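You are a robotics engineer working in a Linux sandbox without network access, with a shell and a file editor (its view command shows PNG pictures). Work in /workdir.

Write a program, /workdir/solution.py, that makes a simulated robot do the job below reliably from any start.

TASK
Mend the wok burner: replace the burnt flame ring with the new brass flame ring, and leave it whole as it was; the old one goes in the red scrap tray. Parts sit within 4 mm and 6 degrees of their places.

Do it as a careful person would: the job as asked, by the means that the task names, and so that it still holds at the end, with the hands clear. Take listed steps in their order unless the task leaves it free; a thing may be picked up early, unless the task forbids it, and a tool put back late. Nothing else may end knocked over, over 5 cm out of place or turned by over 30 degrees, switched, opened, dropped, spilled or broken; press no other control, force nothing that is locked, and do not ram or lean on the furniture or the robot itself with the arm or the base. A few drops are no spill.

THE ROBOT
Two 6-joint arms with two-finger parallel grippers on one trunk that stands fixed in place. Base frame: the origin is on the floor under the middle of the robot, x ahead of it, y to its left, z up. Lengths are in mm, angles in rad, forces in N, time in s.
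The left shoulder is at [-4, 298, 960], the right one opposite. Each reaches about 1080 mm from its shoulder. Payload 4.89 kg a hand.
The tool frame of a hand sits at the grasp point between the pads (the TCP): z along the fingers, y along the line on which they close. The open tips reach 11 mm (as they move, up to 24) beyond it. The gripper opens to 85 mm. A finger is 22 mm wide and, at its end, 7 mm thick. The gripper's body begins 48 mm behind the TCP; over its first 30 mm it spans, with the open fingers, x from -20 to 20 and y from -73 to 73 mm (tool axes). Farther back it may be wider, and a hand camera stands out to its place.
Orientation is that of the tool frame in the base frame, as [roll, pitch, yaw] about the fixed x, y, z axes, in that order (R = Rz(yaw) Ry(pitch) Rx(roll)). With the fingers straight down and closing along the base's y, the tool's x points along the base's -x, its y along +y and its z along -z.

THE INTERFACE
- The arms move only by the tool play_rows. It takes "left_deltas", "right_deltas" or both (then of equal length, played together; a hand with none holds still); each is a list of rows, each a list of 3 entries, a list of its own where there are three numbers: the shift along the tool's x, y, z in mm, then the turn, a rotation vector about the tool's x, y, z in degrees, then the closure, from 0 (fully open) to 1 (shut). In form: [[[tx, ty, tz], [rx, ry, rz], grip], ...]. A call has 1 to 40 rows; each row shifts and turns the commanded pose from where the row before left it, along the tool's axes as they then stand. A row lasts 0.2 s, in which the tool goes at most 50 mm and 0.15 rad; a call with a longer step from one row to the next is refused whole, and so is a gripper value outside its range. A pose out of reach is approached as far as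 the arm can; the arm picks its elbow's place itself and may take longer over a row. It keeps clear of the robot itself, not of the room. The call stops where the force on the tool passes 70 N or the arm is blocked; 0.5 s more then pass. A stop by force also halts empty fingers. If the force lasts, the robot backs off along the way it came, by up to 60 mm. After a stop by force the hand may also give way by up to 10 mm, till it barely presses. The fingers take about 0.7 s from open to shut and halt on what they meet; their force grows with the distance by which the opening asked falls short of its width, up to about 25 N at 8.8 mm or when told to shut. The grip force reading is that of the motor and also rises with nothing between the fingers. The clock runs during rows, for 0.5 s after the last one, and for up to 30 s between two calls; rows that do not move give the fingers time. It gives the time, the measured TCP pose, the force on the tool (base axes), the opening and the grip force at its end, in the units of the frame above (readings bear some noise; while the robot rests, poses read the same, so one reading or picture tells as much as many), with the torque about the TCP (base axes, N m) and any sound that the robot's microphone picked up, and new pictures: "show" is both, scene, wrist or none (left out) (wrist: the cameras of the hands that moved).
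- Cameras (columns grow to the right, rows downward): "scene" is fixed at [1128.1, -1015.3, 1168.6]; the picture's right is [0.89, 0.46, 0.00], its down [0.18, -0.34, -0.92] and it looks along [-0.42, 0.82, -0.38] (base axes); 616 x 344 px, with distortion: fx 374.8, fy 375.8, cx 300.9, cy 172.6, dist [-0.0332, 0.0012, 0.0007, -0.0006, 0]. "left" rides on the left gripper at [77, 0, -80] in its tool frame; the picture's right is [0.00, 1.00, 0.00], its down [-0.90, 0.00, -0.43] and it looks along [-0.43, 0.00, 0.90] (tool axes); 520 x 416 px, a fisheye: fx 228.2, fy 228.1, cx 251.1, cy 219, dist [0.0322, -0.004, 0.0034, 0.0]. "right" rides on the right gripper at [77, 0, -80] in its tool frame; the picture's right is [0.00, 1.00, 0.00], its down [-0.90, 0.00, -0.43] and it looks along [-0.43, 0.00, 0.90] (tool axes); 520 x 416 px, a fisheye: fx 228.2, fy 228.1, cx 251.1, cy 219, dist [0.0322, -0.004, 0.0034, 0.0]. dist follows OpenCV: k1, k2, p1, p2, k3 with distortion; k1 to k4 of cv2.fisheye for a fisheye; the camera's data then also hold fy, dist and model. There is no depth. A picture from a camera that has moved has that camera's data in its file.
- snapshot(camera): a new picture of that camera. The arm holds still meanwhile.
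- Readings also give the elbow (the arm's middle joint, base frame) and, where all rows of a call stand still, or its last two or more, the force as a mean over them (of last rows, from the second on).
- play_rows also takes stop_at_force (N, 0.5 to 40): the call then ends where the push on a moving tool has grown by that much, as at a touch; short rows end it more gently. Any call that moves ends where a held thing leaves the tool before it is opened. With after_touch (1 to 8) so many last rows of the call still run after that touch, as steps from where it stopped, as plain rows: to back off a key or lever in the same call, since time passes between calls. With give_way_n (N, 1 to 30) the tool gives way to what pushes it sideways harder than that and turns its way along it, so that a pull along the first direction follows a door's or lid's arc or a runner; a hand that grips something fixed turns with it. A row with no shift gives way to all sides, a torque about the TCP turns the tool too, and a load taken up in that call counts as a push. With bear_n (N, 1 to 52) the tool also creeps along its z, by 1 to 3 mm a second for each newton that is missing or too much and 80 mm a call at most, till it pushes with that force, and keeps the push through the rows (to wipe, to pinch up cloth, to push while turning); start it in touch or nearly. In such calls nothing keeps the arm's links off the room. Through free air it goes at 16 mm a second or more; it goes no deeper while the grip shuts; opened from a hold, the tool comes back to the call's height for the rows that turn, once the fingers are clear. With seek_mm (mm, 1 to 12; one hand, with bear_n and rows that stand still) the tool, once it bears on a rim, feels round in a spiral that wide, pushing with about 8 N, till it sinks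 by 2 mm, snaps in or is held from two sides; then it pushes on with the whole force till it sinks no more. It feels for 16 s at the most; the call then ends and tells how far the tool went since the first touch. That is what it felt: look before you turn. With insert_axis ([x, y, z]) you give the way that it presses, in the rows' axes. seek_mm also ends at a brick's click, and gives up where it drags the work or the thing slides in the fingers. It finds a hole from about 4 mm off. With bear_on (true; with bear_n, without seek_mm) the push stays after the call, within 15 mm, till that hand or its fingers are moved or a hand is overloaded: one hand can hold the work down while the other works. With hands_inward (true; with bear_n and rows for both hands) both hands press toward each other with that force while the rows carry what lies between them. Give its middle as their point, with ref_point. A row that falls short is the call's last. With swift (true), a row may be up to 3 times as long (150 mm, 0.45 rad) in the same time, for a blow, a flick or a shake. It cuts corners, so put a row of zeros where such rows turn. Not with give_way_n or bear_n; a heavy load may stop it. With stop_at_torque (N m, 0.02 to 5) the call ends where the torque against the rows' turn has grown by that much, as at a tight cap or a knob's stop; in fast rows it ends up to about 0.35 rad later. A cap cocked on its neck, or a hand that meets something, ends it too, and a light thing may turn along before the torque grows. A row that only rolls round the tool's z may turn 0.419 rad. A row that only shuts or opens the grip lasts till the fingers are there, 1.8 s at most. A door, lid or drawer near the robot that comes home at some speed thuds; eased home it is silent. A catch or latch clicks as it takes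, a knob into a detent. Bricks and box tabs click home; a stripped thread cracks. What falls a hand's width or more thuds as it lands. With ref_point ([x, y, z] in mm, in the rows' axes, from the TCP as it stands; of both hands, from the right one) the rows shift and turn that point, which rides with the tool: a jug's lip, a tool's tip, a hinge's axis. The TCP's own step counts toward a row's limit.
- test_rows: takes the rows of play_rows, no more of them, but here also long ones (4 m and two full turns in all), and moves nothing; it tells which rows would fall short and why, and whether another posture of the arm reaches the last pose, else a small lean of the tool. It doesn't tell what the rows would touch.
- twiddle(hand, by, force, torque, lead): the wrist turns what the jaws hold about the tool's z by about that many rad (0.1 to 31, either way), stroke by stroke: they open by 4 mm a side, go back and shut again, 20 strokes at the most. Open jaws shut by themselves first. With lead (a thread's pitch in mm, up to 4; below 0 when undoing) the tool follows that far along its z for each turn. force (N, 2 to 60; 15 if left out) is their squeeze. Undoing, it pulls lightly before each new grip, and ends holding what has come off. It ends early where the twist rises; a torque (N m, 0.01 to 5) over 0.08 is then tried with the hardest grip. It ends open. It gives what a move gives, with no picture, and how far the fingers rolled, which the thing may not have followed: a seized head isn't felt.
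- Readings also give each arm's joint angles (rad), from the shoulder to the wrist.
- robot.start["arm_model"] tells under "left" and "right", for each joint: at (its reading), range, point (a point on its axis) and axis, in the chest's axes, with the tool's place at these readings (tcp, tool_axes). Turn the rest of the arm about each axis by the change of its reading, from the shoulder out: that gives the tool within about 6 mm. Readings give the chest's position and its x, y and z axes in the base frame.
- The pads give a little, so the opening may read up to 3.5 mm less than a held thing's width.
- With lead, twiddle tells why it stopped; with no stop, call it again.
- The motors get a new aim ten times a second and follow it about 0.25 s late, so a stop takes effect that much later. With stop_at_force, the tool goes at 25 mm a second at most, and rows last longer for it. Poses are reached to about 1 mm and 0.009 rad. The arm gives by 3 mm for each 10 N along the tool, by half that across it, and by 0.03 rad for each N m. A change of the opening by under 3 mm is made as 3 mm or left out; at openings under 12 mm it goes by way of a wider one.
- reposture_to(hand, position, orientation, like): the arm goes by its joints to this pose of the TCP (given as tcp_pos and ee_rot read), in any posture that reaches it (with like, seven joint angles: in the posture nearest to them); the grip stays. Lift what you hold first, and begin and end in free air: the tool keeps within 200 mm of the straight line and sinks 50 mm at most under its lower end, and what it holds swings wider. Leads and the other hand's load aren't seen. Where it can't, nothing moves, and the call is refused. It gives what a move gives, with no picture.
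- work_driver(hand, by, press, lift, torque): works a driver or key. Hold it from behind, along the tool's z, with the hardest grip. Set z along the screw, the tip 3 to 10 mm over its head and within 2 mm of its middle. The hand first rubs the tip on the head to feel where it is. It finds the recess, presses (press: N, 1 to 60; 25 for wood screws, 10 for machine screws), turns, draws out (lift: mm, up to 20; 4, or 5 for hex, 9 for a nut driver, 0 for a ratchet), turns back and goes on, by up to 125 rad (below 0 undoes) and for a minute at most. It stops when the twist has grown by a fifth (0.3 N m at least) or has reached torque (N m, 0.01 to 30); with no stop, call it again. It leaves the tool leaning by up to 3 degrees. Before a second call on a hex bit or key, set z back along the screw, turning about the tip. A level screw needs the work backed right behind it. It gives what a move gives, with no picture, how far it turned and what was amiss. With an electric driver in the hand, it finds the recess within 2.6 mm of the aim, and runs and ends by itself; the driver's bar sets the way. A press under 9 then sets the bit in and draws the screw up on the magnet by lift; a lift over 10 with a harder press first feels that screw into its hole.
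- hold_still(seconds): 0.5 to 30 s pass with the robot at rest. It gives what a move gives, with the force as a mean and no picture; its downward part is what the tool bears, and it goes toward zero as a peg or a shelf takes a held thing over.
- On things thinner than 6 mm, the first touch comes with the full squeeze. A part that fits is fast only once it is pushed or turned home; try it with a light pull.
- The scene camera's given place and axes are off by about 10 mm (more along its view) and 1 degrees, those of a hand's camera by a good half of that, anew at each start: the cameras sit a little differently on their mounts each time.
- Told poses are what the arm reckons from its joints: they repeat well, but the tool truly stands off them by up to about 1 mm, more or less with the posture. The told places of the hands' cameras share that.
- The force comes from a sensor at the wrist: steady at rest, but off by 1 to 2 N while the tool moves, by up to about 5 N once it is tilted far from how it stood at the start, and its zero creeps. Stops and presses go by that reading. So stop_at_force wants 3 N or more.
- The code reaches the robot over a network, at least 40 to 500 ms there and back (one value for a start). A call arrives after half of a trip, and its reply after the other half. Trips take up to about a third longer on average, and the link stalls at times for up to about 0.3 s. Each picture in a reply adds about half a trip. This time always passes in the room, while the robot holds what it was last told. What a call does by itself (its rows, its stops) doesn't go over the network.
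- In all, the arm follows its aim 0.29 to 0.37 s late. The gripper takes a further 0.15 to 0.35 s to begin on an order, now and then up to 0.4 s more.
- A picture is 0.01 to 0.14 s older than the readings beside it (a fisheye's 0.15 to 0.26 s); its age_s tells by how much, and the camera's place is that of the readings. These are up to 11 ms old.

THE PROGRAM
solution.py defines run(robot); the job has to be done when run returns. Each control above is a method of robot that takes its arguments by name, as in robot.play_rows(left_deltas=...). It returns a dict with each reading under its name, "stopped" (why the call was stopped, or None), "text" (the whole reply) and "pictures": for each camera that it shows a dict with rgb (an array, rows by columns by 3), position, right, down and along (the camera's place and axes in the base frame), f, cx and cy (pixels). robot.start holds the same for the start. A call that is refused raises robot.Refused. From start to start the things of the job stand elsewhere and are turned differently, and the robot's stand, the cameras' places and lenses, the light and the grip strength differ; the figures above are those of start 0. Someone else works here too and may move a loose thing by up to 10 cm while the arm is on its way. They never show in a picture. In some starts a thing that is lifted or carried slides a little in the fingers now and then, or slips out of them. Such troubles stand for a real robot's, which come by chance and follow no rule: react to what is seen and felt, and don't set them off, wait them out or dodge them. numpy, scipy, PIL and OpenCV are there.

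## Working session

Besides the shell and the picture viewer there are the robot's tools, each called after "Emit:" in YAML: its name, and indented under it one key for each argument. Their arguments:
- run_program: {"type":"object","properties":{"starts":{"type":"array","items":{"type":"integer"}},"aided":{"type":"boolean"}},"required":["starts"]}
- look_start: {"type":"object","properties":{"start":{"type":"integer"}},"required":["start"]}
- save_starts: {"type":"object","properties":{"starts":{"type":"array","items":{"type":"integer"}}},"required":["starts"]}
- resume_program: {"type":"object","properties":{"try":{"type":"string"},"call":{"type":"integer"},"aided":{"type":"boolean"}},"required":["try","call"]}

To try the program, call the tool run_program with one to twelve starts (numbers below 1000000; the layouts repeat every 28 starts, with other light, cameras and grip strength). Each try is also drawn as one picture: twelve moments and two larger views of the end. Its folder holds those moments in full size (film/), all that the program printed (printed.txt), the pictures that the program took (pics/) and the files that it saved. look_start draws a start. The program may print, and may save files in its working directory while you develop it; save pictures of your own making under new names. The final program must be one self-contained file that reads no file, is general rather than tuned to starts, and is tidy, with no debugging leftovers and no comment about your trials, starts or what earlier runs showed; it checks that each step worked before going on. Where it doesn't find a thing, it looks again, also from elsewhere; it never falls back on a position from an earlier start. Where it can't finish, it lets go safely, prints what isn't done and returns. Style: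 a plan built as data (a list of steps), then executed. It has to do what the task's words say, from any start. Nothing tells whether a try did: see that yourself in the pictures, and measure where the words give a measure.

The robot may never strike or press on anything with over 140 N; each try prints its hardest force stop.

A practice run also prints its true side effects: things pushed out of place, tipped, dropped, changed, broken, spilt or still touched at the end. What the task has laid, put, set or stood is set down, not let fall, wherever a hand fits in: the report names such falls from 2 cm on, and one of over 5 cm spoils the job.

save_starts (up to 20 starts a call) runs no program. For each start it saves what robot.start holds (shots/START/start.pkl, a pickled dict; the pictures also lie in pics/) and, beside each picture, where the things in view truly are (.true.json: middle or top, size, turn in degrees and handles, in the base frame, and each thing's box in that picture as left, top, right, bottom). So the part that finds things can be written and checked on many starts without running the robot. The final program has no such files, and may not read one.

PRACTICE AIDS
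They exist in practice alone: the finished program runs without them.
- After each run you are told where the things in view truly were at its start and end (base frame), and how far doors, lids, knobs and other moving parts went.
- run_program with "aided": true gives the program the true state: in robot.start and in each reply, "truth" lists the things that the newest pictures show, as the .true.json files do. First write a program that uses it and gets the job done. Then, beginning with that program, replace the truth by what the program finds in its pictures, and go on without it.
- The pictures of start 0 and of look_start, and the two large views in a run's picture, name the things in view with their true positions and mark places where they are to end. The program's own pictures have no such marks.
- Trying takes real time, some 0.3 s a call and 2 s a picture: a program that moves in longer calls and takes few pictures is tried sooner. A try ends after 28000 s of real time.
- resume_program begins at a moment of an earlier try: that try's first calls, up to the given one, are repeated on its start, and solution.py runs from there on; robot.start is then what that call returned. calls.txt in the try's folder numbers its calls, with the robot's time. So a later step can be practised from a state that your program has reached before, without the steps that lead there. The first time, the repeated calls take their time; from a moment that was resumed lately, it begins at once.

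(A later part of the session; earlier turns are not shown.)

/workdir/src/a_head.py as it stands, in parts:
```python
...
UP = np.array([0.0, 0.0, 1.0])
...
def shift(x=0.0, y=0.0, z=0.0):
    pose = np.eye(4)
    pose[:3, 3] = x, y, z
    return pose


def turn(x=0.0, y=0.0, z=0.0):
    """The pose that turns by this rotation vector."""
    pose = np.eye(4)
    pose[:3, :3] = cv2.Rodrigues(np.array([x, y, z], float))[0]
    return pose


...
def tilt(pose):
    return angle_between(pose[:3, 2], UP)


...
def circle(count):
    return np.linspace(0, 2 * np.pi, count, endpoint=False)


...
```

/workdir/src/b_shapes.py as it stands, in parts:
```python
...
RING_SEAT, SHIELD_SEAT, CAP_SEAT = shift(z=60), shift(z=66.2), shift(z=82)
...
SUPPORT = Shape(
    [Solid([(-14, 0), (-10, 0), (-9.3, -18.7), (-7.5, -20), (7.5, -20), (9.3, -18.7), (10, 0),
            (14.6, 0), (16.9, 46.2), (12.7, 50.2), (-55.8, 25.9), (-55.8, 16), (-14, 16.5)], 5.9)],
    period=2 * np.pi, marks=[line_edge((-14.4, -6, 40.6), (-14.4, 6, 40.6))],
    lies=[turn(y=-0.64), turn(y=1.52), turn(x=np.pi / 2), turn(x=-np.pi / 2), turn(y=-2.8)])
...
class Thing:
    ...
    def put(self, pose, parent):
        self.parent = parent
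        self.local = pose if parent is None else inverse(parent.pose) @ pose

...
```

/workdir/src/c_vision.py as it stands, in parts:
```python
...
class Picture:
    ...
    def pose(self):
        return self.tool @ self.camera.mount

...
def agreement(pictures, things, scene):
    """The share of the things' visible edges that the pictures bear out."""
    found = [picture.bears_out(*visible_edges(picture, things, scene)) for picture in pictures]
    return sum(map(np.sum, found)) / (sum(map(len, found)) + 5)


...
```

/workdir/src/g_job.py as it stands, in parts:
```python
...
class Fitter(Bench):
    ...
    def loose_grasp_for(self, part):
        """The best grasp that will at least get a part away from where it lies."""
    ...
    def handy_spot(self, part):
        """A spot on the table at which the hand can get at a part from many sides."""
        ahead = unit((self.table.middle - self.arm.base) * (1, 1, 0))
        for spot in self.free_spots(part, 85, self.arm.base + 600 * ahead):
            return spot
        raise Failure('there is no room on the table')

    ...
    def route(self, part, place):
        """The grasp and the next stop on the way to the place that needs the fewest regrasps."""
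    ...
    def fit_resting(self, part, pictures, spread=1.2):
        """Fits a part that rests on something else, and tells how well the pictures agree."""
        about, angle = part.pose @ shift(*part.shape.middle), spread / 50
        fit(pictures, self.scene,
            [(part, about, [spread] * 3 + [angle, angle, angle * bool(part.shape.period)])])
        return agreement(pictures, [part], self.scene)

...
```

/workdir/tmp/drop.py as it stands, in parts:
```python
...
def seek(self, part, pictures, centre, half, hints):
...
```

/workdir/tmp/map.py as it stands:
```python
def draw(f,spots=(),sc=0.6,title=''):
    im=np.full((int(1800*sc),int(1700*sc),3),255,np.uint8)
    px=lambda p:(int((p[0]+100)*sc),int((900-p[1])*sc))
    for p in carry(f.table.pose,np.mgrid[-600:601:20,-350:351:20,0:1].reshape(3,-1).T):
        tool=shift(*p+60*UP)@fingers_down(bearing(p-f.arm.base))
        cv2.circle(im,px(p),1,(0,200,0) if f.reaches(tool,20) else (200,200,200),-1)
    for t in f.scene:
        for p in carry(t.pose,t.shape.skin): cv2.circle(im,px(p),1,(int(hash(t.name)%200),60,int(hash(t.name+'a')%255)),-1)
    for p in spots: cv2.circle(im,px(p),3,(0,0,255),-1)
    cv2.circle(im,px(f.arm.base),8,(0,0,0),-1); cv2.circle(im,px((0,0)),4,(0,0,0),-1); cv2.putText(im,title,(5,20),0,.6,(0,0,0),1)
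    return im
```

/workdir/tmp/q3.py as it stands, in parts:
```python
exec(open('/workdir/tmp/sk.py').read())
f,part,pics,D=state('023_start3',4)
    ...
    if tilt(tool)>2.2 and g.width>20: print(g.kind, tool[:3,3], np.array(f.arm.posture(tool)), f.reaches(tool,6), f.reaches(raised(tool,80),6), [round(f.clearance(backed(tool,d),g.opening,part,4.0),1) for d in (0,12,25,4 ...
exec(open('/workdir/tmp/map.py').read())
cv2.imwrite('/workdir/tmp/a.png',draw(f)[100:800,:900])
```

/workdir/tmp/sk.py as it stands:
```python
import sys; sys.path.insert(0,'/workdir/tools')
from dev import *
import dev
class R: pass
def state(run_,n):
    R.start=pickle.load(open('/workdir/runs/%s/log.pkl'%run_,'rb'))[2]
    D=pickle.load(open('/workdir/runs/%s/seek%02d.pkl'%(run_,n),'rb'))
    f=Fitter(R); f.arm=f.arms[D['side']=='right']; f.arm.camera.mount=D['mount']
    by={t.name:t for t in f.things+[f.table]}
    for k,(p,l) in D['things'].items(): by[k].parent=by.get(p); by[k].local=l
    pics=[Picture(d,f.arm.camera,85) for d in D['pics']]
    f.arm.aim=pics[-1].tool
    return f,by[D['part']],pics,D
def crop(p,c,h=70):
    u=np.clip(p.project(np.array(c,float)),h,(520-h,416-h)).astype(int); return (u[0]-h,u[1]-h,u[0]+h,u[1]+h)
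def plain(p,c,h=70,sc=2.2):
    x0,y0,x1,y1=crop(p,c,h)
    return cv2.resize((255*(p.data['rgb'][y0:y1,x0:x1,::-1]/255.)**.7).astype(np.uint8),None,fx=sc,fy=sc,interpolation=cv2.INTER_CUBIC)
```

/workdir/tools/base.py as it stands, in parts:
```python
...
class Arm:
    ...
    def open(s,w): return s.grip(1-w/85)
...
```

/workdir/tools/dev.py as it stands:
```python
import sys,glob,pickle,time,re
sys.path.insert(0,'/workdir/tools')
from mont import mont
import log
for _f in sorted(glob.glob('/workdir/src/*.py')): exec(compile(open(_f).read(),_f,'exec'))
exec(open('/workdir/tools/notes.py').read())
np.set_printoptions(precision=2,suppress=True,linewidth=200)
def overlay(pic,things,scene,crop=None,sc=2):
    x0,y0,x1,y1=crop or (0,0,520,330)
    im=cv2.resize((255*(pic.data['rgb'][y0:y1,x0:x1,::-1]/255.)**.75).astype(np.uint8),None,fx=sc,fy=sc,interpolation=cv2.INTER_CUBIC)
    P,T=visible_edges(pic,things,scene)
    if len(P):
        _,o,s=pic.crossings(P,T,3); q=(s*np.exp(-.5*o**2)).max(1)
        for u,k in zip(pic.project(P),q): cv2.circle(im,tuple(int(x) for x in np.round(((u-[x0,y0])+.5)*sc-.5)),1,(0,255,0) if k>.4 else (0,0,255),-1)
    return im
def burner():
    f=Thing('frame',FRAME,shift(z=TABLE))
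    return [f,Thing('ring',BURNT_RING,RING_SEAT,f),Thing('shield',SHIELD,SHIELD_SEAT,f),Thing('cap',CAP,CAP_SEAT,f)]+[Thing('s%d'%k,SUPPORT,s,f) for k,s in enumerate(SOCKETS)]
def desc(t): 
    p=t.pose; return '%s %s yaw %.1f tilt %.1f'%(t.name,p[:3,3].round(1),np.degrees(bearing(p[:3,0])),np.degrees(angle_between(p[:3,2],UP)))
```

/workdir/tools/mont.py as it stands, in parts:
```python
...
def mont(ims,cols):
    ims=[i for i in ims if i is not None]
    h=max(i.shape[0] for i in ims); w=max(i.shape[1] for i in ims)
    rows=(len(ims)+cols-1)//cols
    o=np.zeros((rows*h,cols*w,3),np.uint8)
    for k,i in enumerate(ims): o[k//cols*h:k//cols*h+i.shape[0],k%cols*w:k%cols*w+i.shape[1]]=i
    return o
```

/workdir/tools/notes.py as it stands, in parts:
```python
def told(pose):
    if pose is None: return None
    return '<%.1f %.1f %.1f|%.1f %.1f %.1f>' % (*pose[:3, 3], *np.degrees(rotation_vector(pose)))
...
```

Emit:
run_program:
  starts: [3]
  aided: true

```text
start 3: the program ran to its end; ended at 116 s after 450 calls; force stops 0; side effects: none; picture: runs/028_start3/film.png
truly, at the start (base frame, mm): wok burner frame middle [801.0, 242.0, 782.0], turned 13.0 degrees; wind shield middle [799.0, 251.0, 821.0], turned 13.0 degrees; brass flame ring middle [506.0, 175.0, 751.0], turned -119.0 degrees; burner cap middle [799.0, 251.0, 826.0], turned 13.0 degrees; pan support middle [781.0, 333.0, 840.0], turned 103.0 degrees; pan support middle [737.0, 194.0, 840.0], turned -137.0 degrees; pan support middle [880.0, 226.0, 840.0], turned -17.0 degrees; burnt flame ring middle [799.0, 251.0, 811.0], turned 13.0 degrees; red scrap tray top [1100.0, 292.0, 744.0], turned -10.0 degrees; slotted block middle [540.0, 350.0, 753.0], turned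 0.0 degrees
truly, at the end (base frame, mm): wok burner frame middle [801.0, 242.0, 782.0], turned 13.0 degrees; wind shield middle [799.0, 251.0, 821.0], turned 13.0 degrees; brass flame ring middle [506.0, 175.0, 751.0], turned -119.0 degrees; burner cap middle [799.0, 251.0, 826.0], turned 13.0 degrees; pan support middle [781.0, 333.0, 840.0], turned 103.0 degrees; pan support middle [737.0, 194.0, 840.0], turned -137.0 degrees; pan support middle [880.0, 226.0, 840.0], turned -17.0 degrees; burnt flame ring middle [799.0, 251.0, 811.0], turned 13.0 degrees; red scrap tray top [1100.0, 292.0, 744.0], turned -10.0 degrees; slotted block middle [540.0, 350.0, 753.0], turned 0.0 degrees
[ 60.1 420.1 960.1] [[-2.96706, 2.96706], [-1.65806, 1.95477], [0.0, 0.0], [0.03491, 2.86234], [-1.15192, 4.76475], [-2.96706, 2.96706], [-3.05433, 3.05433]]
a every row is in reach
b left hand would fall short: row 1, 2 (row 1: joint 6 at its end (1 is at the shoulder); short by 83.0 mm and 0.785 rad; another posture of the arm reaches the last pose)
c left hand would fall short: row 2 (row 2: the arm would meet the robot's body; short by 21.0 mm and 0.0 rad; no clear posture reaches the last pose from here; it does with the tool turned by [-0.157, -0.209, 0.0] rad about the base axes)
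760 0.9 360(237):aaaba 330(205):aaaba 300(173):aaaba 270(140):cccba 240(107):cccba 210(74):cccba
760 0.3 360(237):aaaaa 330(205):aaaaa 300(173):aaaaa 270(140):cccca 240(107):cccca 210(74):cccca
760 -0.5 360(237):aaaaa 330(205):aaaaa 300(173):aaaaa 270(140):cccca 240(107):cccca 210(74):cccca
830 0.9 360(259):aaaba 330(230):aaaba 300(202):aaaba 270(174):aaaba 240(149):cccba 210(127):cccba
830 0.3 360(259):aaaaa 330(230):aaaaa 300(202):aaaaa 270(174):aaaaa 240(149):cccca 210(127):cccca
830 -0.5 360(259):aaaaa 330(230):aaaaa 300(202):aaaaa 270(174):aaaaa 240(149):cccca 210(127):cccca
900 0.9 360(296):aaaba 330(271):aaaba 300(247):aaaba 270(226):aaaba 240(207):aaaba 210(192):aaaba
900 0.3 360(296):aaaaa 330(271):aaaaa 300(247):aaaaa 270(226):aaaaa 240(207):aaaaa 210(192):aaaca
900 -0.5 360(296):aaaaa 330(271):aaaaa 300(247):aaaaa 270(226):aaaaa 240(207):aaaaa 210(192):aaaca
1000 0.9 360(366):aaaba 330(346):aaaba 300(328):aaaba 270(312):aaaba 240(298):aaaba 210(288):aaaba
1000 0.3 360(366):aaaaa 330(346):aaaaa 300(328):aaaaa 270(312):aaaaa 240(298):aaaaa 210(288):aaaaa
1000 -0.5 360(366):aaaaa 330(346):aaaaa 300(328):aaaaa 270(312):aaaaa 240(298):aaaaa 210(288):aaaaa
1100 0.9 360(447):aaaba 330(431):aaaba 300(417):aaaba 270(404):aaaba 240(394):aaaba 210(386):aaaba
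1100 0.3 360(447):aaaaa 330(431):aaaaa 300(417):aaaaa 270(404):aaaaa 240(394):aaaaa 210(386):aaaaa
1100 -0.5 360(447):aaaaa 330(431):aaaaa 300(417):aaaaa 270(404):aaaaa 240(394):aaaaa 210(386):aaaaa
```

```bash
cd /workdir && cat > tmp/q4.py <<'E'
exec(open('/workdir/tmp/sk.py').read())
f,part,pics,D=state('023_start16',4)
spot=f.handy_spot(part); print(spot)
for rest in SUPPORT.rests:
    out=[]; t=time.time()
    for yaw in circle(8):
        part.put(shift(*spot[:2])@turn(z=yaw)@rest,None)
        g,s=f.route(part,f.slots[0])
        out.append(None if g is None else (tuple(np.round(g.kind[-2:],2).tolist()), s.name[:6], round(np.degrees(tilt(s.poses[0])))))
    print(round(np.degrees(tilt(rest))),round(time.time()-t),out)
exec(open('/workdir/tmp/map.py').read())
cv2.imwrite('/workdir/tmp/a.png',draw(f,[spot])[:700,:900])
E
python tmp/q4.py; grep -h "route\|take pan\|INJECT\|MISHAP" runs/023_start{8,9,14,3}/notes.txt | grep -A4 "INJECT drop pan" | cut -c1-110
```

```text
[506.87 580.37 739.27]
37 0 [((3.14, 0.31), 'in the', 0), ((0.0, -0.31), 'in the', 0), ((3.14, 0.0), 'in the', 0), ((3.14, 0.0), 'in the', 0), ((3.14, 0.0), 'in the', 0), ((3.14, 0.31), 'in the', 0), ((3.14, 0.47), 'in the', 0), ((3.14, 0.31), 'in the', 0)]
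87 47 [((3.14, -0.79), 'in the', 0), ((0.0, 1.26), 'on the', 87), ((3.14, -1.41), 'on the', 87), ((3.14, -1.26), 'on the', 87), ((3.14, -1.26), 'on the', 87), ((3.14, -1.26), 'on the', 87), ((0.0, 0.63), 'in the', 0), ((3.14, -0.79), 'in the', 0)]
90 50 [((0.85, 4.0), 'back i', 0), ((0.85, 4.0), 'in the', 0), ((0.85, 4.0), 'in the', 0), ((1.57, 4.0), 'on the', 90), ((1.57, 4.0), 'on the', 90), ((1.57, 4.0), 'on the', 90), ((1.57, 4.0), 'on the', 90), ((1.57, 4.0), 'on the', 90)]
90 51 [((1.57, 4.0), 'on the', 90), ((1.57, 4.0), 'on the', 90), ((1.57, 4.0), 'on the', 90), ((1.57, 4.0), 'on the', 90), ((1.57, 4.0), 'on the', 90), ((0.85, 4.0), 'in the', 0), ((0.85, 4.0), 'in the', 0), ((1.57, 4.0), 'on the', 90)]
160 89 [None, None, None, None, None, None, None, None]
[23] INJECT drop pan support 1 [ 709.8 -186.7  925.8]
[26] MISHAP the pan support 1 has slipped
[43] route in the slotted block [3.1 0. ] <0.0 0.0 27.0|0.0 0.0 0.0>
[45] take pan support 1 [3.1 0. ] 12 -2.28
[65] route in the slotted block [3.1 0. ] <0.0 -65.0 27.0|0.0 0.0 0.0>
--
[75] INJECT drop pan support 2 [ 681.5 -200.1  916. ]
[78] MISHAP the pan support 2 has slipped
[95] route in the slotted block [3.1 0.8] <0.0 -65.0 27.0|0.0 0.0 0.0>
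[97] take pan support 2 [3.1 0.8] 12 -1.75
[117] route in the slotted block [3.1 0. ] <0.0 65.0 27.0|0.0 0.0 0.0>
--
[401] INJECT drop pan support 3 [ 738.8 -345.2  930.9]
[404] MISHAP the pan support 3 has slipped
[421] route back in its socket [3.1 0.6] <-52.0 -90.1 85.0|-0.0 -0.0 -120.0>
[423] take pan support 3 [3.1 0.6] 12 0.44
[441] route back in its socket [3.1 0. ] <-52.0 90.1 85.0|0.0 0.0 120.0>
--
[47] INJECT drop pan support 2 [ 689.3 -241.   915. ]
[50] MISHAP the pan support 2 has slipped
[69] route in the slotted block [-1.6  1.   0.8  4. ] <0.0 65.0 27.0|0.0 0.0 0.0>
[73] take pan support 2 [-1.6  1.   0.8  4. ] 72 -2.48
[94] route in the slotted block [3.1 0. ] <0.0 -65.0 27.0|0.0 0.0 0.0>
--
[128] INJECT drop pan support 3 [ 771.1 -368.   933.8]
[131] MISHAP the pan support 3 has slipped
[15] route in the slotted block [3.1 0. ] <0.0 0.0 27.0|0.0 0.0 0.0>
[17] take pan support 1 [3.1 0. ] 12 -2.22
[23] INJECT drop pan support 1 [ 660.2 -162.1  913.9]
[26] MISHAP the pan support 1 has slipped
[45] route None None None
[47] take pan support 1 None 64 -2.49
[52] route on the table None <698.7 81.0 745.9|-84.9 -35.2 35.2>
--
[120] INJECT drop pan support 3 [ 716.6 -286.2  934.7]
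[123] MISHAP the pan support 3 has slipped
[15] route in the slotted block [3.1 0. ] <0.0 0.0 27.0|0.0 0.0 0.0>
[17] take pan support 1 [3.1 0. ] 12 -1.35
[23] INJECT drop pan support 1 [537.  352.9 914.6]
[26] MISHAP the pan support 1 has slipped
[43] route None None None
[45] take pan support 1 None 23 -1.33
[50] route None None None
--
[125] INJECT drop pan support 2 [463.1 353.2 915.7]
[128] MISHAP the pan support 2 has slipped
[139] route None None None
```

```bash
cd /workdir && grep -v "try \|steer" runs/023_start9/notes.txt | awk '/INJECT drop pan support 3/{p=1} p' | head -16 | cut -c1-170;  grep -v "try \|steer" runs/023_start14/notes.txt | awk '/INJECT drop pan support 3/{p=1} p' | head -12 | cut -c1-170; ls runs/023_start9/*.pkl runs/023_start14/*.pkl | tr '\n' ' '; cat > tmp/q5.py <<'E'
exec(open('/workdir/tmp/sk.py').read())
ims=[]
for run,n in (('023_start9',3),('023_start14',5)):
    f,part,pics,D=state(run,n); print(D['part'],D['truth'])
    ims+=[plain(p,f.frame.pose[:3,3]+80*UP,95,2) for p in pics[:4]]
cv2.imwrite('/workdir/tmp/a.png',mont(ims,4))
E
python tmp/q5.py
```

```text
[128] INJECT drop pan support 3 [ 771.1 -368.   933.8]
[131] LOST pan support 3 0.0 [ 768.8 -372.6  901.2]
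[131] MISHAP the pan support 3 has slipped
[140] track burner frame 0.73 <0.0 0.1 0.0|0.1 -0.1 0.1>
[140] track slotted block 0.86 <-0.3 0.1 0.2|0.0 0.0 -0.2>
[140] track brass flame ring 0.84 <0.1 -0.1 0.4|-0.0 0.0 -0.0>
[140] track scrap tray 0.85 <0.1 -0.9 0.1|-0.1 0.0 -0.1>
[140] track leaflet 0.73 <-0.9 0.8 1.4|-0.1 0.0 -0.2>
[140] seek pan support 3 2 0.27 table <873.8 -373.9 762.7|-7.6 2.4 45.9>
[140]    found [ 860.1 -385.7  779.4] 8 truth [([660.0, -192.0, 782.0], 0), ([793.0, -383.0, 845.0], 15)]
[148] track burner frame 0.72 <0.3 0.1 -0.0|0.1 -0.0 -0.0>
[148] track slotted block 0.85 <0.4 0.4 0.0|0.0 -0.0 0.0>
[148] track brass flame ring 0.85 <0.2 0.4 -0.1|-0.0 0.0 -0.0>
[148] track scrap tray 0.77 <0.0 0.3 -0.3|0.0 -0.0 0.0>
[148] track leaflet 0.72 <0.2 -0.4 0.6|0.1 -0.0 -0.1>
[148] seek pan support 3 21 0.33 table <829.0 -513.9 765.1|-15.3 17.1 7.4>
[120] INJECT drop pan support 3 [ 716.6 -286.2  934.7]
[123] LOST pan support 3 0.0 [ 712.2 -286.9  901.2]
[123] MISHAP the pan support 3 has slipped
[132] track burner frame 0.69 <0.7 -0.2 0.4|-0.0 -0.1 0.0>
[132] track slotted block 0.81 <0.3 0.5 -0.5|0.0 0.0 -0.1>
[132] track brass flame ring 0.79 <-0.5 -0.1 -0.3|-0.0 -0.0 0.0>
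[132] track scrap tray 0.76 <1.3 -0.6 -0.5|-0.0 -0.0 -0.1>
[132] track leaflet 0.73 <-1.0 0.5 0.9|-0.1 -0.0 -0.5>
[132] seek pan support 3 14 0.4 table <751.1 -298.6 767.1|-28.0 116.3 79.1>
[132]    found [ 769.7 -285.5  776.4] 105 truth [([617.0, -149.0, 782.0], 0), ([663.0, -194.0, 782.0], 0), ([766.0, -282.0, 818.0], 76)]
[140] seek pan support 3 1 0.2 None <793.4 -280.5 783.0|-16.6 -159.6 -2.9>
[140]    found [ 806.4 -283.3  762.3] 160 truth [([766.0, -282.0, 818.0], 76)]
runs/023_start14/log.pkl runs/023_start14/seek01.pkl runs/023_start14/seek02.pkl runs/023_start14/seek03.pkl runs/023_start14/seek04.pkl runs/023_start14/seek05.pkl runs/023_start14/seek06.pkl runs/023_start14/seek07.pkl runs/023_start14/seek08.pkl runs/023_start14/seek09.pkl runs/023_start14/seek10.pkl runs/023_start14/seek11.pkl runs/023_start14/seek12.pkl runs/023_start14/seek13.pkl runs/023_start14/seek14.pkl runs/023_start14/seek15.pkl runs/023_start14/seek16.pkl runs/023_start14/seek17.pkl runs/023_start14/seek18.pkl runs/023_start9/log.pkl runs/023_start9/seek01.pkl runs/023_start9/seek02.pkl runs/023_start9/seek03.pkl runs/023_start9/seek04.pkl runs/023_start9/seek05.pkl runs/023_start9/seek06.pkl runs/023_start9/seek07.pkl runs/023_start9/seek08.pkl runs/023_start9/seek09.pkl runs/023_start9/seek10.pkl runs/023_start9/seek11.pkl runs/023_start9/seek12.pkl runs/023_start9/seek13.pkl runs/023_start9/seek14.pkl runs/023_start9/seek15.pkl runs/023_start9/seek16.pkl runs/023_start9/seek17.pkl pan support 3 [{'name': 'pan support', 'centre': [660.0, -192.0, 782.0], 'size': [73.0, 12.0, 70.0], 'yaw': 45.0, 'tilt': 0, 'foot_top_z': [747.0, 817.0]}, {'name': 'pan support', 'centre': [793.0, -383.0, 845.0], 'size': [73.0, 12.0, 70.0], 'yaw': -88.0, 'tilt': 15, 'foot_top_z': [804.0, 887.0]}]
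pan support 3 [{'name': 'pan support', 'centre': [766.0, -282.0, 818.0], 'size': [73.0, 12.0, 70.0], 'yaw': 164.0, 'tilt': 76, 'foot_top_z': [799.0, 837.0]}]
```

View /workdir/tmp/a.png

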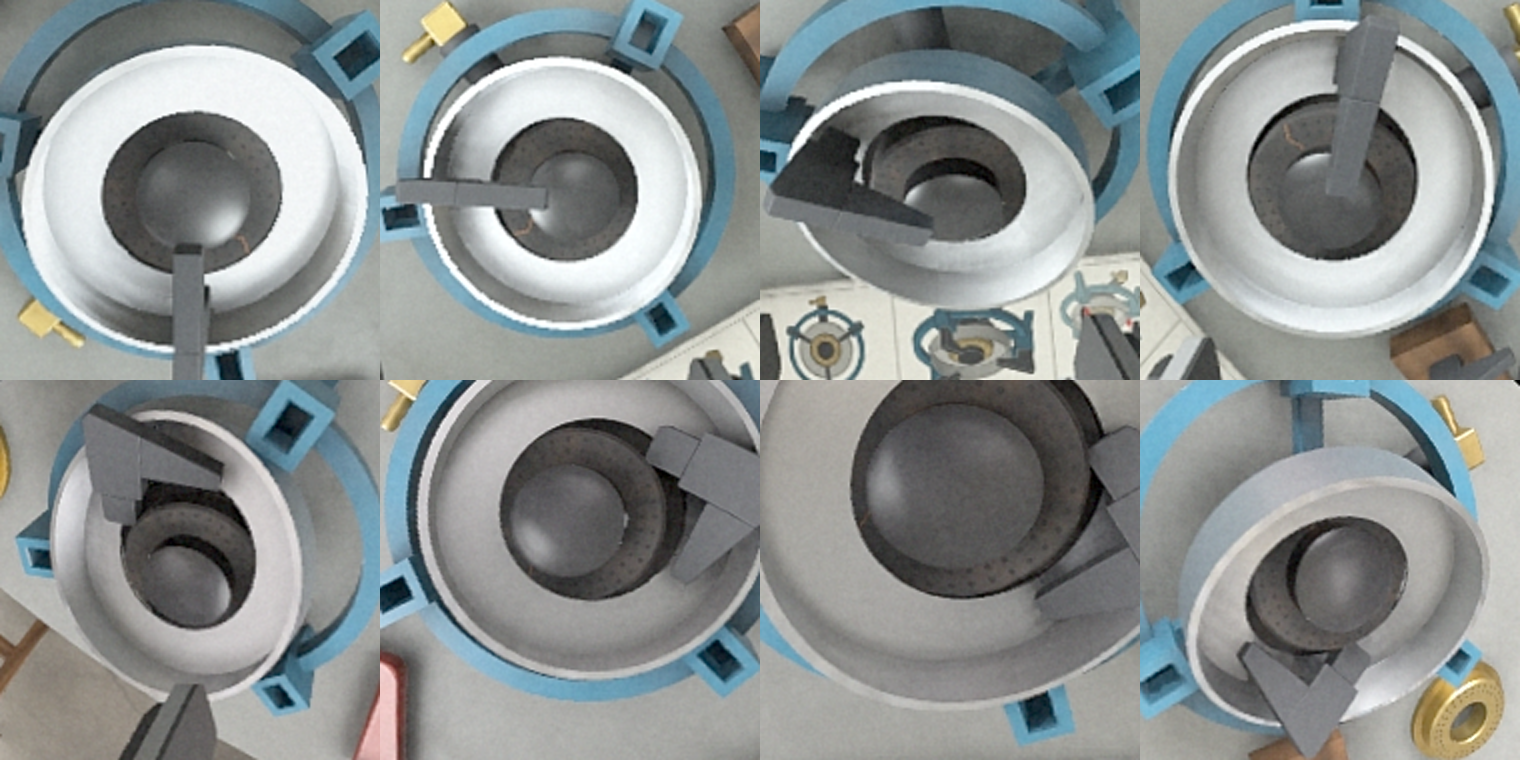

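```bash
cd /workdir && grep -v "try \|steer\|track" runs/023_start0/notes.txt | awk '/INJECT drop/{p=1} p' | head -28 | cut -c1-190; cat > tmp/q5.py <<'E'
exec(open('/workdir/tmp/sk.py').read())
ims=[]
for run,n in (('023_start0',2),('023_start0',4),('023_start0',5)):
    f,part,pics,D=state(run,n); print(D['part'],D['truth'])
    ims+=[plain(p,(790,-110,760),80,1.9) for p in pics[-4:]]
cv2.imwrite('/workdir/tmp/a.png',mont(ims,4))
E
python tmp/q5.py
```

```text
[23] INJECT drop pan support 1 [749.7 -42.4 927.1]
[26] LOST pan support 1 0.0 [754.7 -38.3 893. ]
[26] MISHAP the pan support 1 has slipped
[35] seek pan support 1 122 0.55 table <810.9 -78.3 753.1|-46.8 -57.6 61.7>
[35]    found [793.9 -96.  753.5] 70 truth [([794.0, -96.0, 754.0], 71), ([771.0, -193.0, 840.0], 0)]
[43] seek pan support 1 162 0.57 table <811.0 -78.4 753.5|-47.5 -57.4 61.5>
[43]    found [793.8 -96.1 753.9] 70 truth [([794.0, -96.0, 754.0], 71), ([771.0, -193.0, 840.0], 0)]
[43] route None None None
[45] confirm pan support 1 0.63 <0.4 -1.1 0.8|-0.3 0.1 -0.5>
[45] take pan support 1 None 69 -1.19
[49] grip 68.9 [-0.4 -0.1  0.3] <-0.0 -0.2 -0.1|-0.1 0.0 -0.0> [ 0.  0. 30.]
[50] 141.3 STOP ['stopped in row 5 (right hand): the held thing left the tool; the commanded pose is now the measured one']
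[51] LOST pan support 1 0.0 [810.5 -77.9 774.8]
[51] MISHAP the pan support 1 has slipped
[60] seek pan support 1 129 0.52 None <817.6 -82.7 746.1|-73.1 -63.0 63.0>
[60]    found [799.8 -99.7 746.1] 90 truth [([800.0, -99.0, 746.0], 90), ([771.0, -193.0, 840.0], 0)]
[68] seek pan support 1 166 0.53 None <818.0 -82.5 745.9|-73.5 -62.2 62.3>
[68]    found [799.9 -99.2 745.9] 90 truth [([800.0, -99.0, 746.0], 90), ([771.0, -193.0, 840.0], 0)]
[68] route None None None
[70] confirm pan support 1 0.06 <2.1 0.0 3.7|-0.0 -0.9 0.0>
[70] MISHAP the pan support 1 is not where it should be
[79] seek pan support 1 47 0.4 None <824.9 -145.6 745.7|-73.2 -62.8 62.8>
[79]    found [ 807.  -162.6  745.7] 90 truth [([807.0, -162.0, 746.0], 90), ([771.0, -193.0, 840.0], 0)]
[87] seek pan support 1 8 0.26 None <824.8 -145.3 746.0|-73.0 -63.2 63.2>
[87]    found [ 807.1 -162.4  746. ] 90 truth [([807.0, -162.0, 746.0], 90), ([771.0, -193.0, 840.0], 0)]
[95] seek pan support 1 0 0.0 table <814.7 -79.8 745.9|-73.1 -62.9 62.9>
[95]    found [796.8 -96.8 745.9] 90 truth [([807.0, -162.0, 746.0], 90), ([771.0, -193.0, 840.0], 0)]
[103] seek pan support 1 0 0.0 table <814.7 -79.8 745.9|-73.1 -62.9 62.9>
pan support 1 [{'name': 'pan support', 'centre': [794.0, -96.0, 754.0], 'size': [73.0, 12.0, 70.0], 'yaw': 81.0, 'tilt': 71, 'foot_top_z': [728.0, 779.0]}, {'name': 'pan support', 'centre': [771.0, -193.0, 840.0], 'size': [73.0, 12.0, 70.0], 'yaw': 150.0, 'tilt': 0, 'foot_top_z': [805.0, 875.0]}]
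pan support 1 [{'name': 'pan support', 'centre': [800.0, -99.0, 746.0], 'size': [73.0, 12.0, 70.0], 'yaw': 81.0, 'tilt': 90, 'foot_top_z': [740.0, 752.0]}, {'name': 'pan support', 'centre': [771.0, -193.0, 840.0], 'size': [73.0, 12.0, 70.0], 'yaw': 150.0, 'tilt': 0, 'foot_top_z': [805.0, 875.0]}]
pan support 1 [{'name': 'pan support', 'centre': [807.0, -162.0, 746.0], 'size': [73.0, 12.0, 70.0], 'yaw': 81.0, 'tilt': 90, 'foot_top_z': [740.0, 752.0]}, {'name': 'pan support', 'centre': [771.0, -193.0, 840.0], 'size': [73.0, 12.0, 70.0], 'yaw': 150.0, 'tilt': 0, 'foot_top_z': [805.0, 875.0]}]
```

View /workdir/tmp/a.png

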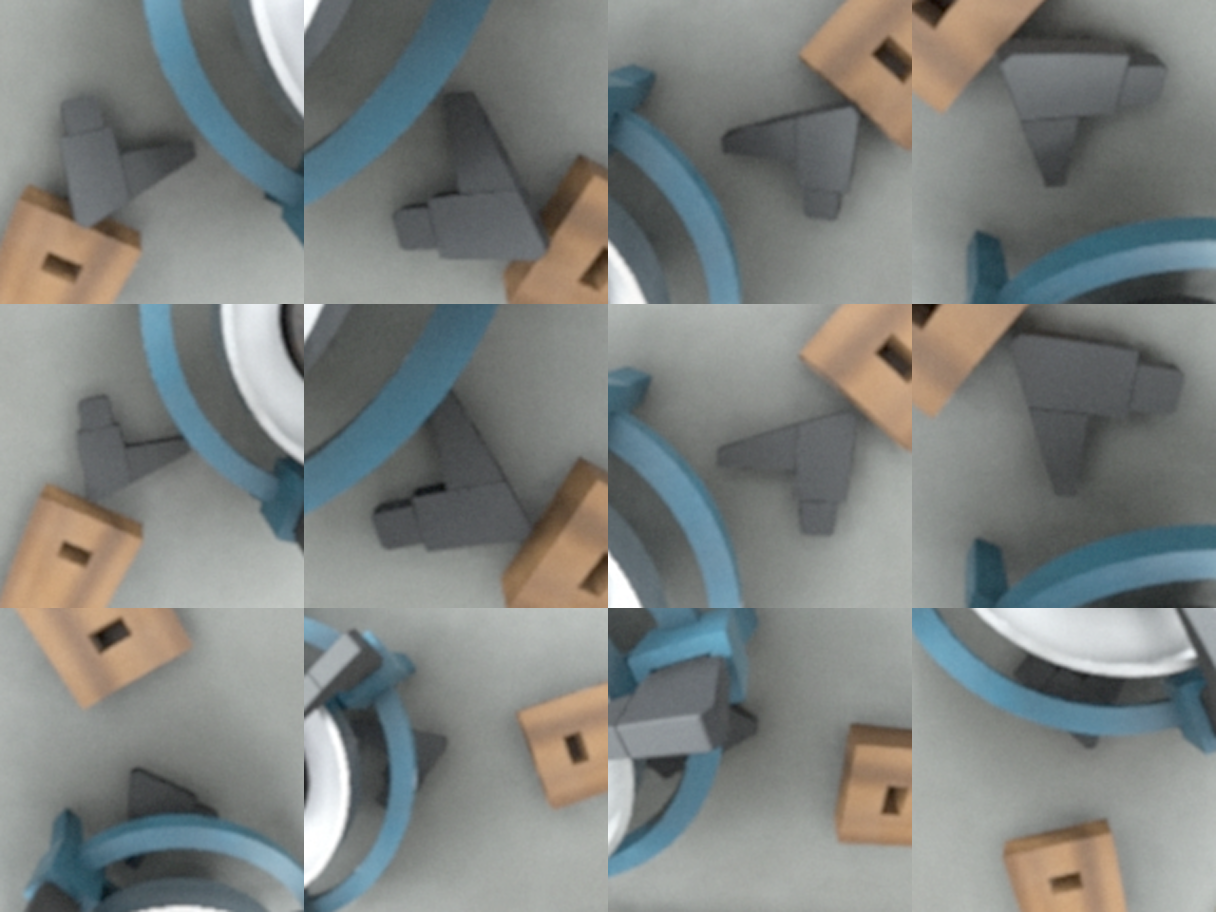

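```bash
cd /workdir && cat > tmp/q6.py <<'E'
exec(open('/workdir/tmp/sk.py').read())
ims=[]
for run,n in (('023_start9',3),('023_start14',5),('023_start9',1),('023_start0',1),('023_start8',1)):
    f,part,pics,D=state(run,n); part.parent=part.local=None
    sh=f.shield; print(run,D['part'],'seated',round(agreement(pics,[sh],f.scene),2))
    res=[]; t=time.time()
    for a in circle(8):
        sh.local=SHIELD_SEAT@turn(z=a)@shift(x=52)@turn(y=0.25)@shift(x=-46)@turn(z=-a)
        res.append((f.fit_resting(sh,pics,4.0),sh.local))
    print([round(s,2) for s,_ in res], round(time.time()-t,1)); s,sh.local=max(res,key=lambda r:r[0]); print(told(sh.local))
    if 'start9'in run and n==3 or 'start14' in run:
        sc=f.seek(part,pics,D['centre'],D['half'],D['hints']); print(part.middle,np.degrees(tilt(part.pose)),D['truth'][-1])
        ims+=[overlay(p,[sh,part],f.scene,crop(p,sh.middle,95),2) for p in pics[:4]]
        g,stop=f.route(part,f.slots[2]); print(g and g.kind, stop and stop.name)
        if not g: print(f.loose_grasp_for(part).width)
cv2.imwrite('/workdir/tmp/a.png',mont(ims,4))
E
python tmp/q6.py | grep -v " try"
```

```text
023_start9 pan support 3 seated 0.27
[0.44, 0.4, 0.39, 0.56, 0.82, 0.81, 0.81, 0.77] 1.7
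<-2.3 -4.0 75.1|9.1 -6.1 1.1>
 seek pan support 3 96 0.55 table <796.0 -399.8 826.7|16.2 1.1 -88.5>
[ 792.86 -383.62  844.95] 14.637157961109292 {'name': 'pan support', 'centre': [793.0, -383.0, 845.0], 'size': [73.0, 12.0, 70.0], 'yaw': -88.0, 'tilt': 15, 'foot_top_z': [804.0, 887.0]}
(3.141592653589793, 0.0) in the slotted block
023_start14 pan support 3 seated 0.2
[0.74, 0.77, 0.77, 0.57, 0.3, 0.31, 0.32, 0.36] 1.6
<5.2 9.7 75.6|-16.2 10.3 -1.3>
 seek pan support 3 142 0.61 table <743.5 -288.6 816.1|23.3 102.1 135.9>
[ 766.54 -280.14  817.56] 74.98848025202538 {'name': 'pan support', 'centre': [766.0, -282.0, 818.0], 'size': [73.0, 12.0, 70.0], 'yaw': 164.0, 'tilt': 76, 'foot_top_z': [799.0, 837.0]}
(-1.5707963267948966, 1, 0.85, 1.5) in the slotted block
023_start9 pan support 2 seated 0.82
[0.61, 0.83, 0.83, 0.74, 0.73, 0.49, 0.46, 0.41] 1.6
<-0.2 0.1 66.1|-0.0 0.1 -0.0>
023_start0 pan support 1 seated 0.64
[0.64, 0.64, 0.65, 0.65, 0.6, 0.42, 0.41, 0.41] 1.3
<-0.2 0.2 66.2|0.3 -0.0 0.0>
023_start8 pan support 1 seated 0.65
[0.63, 0.64, 0.5, 0.5, 0.57, 0.39, 0.38, 0.38] 1.6
<-0.1 -0.3 66.4|-0.2 -0.1 0.0>
```

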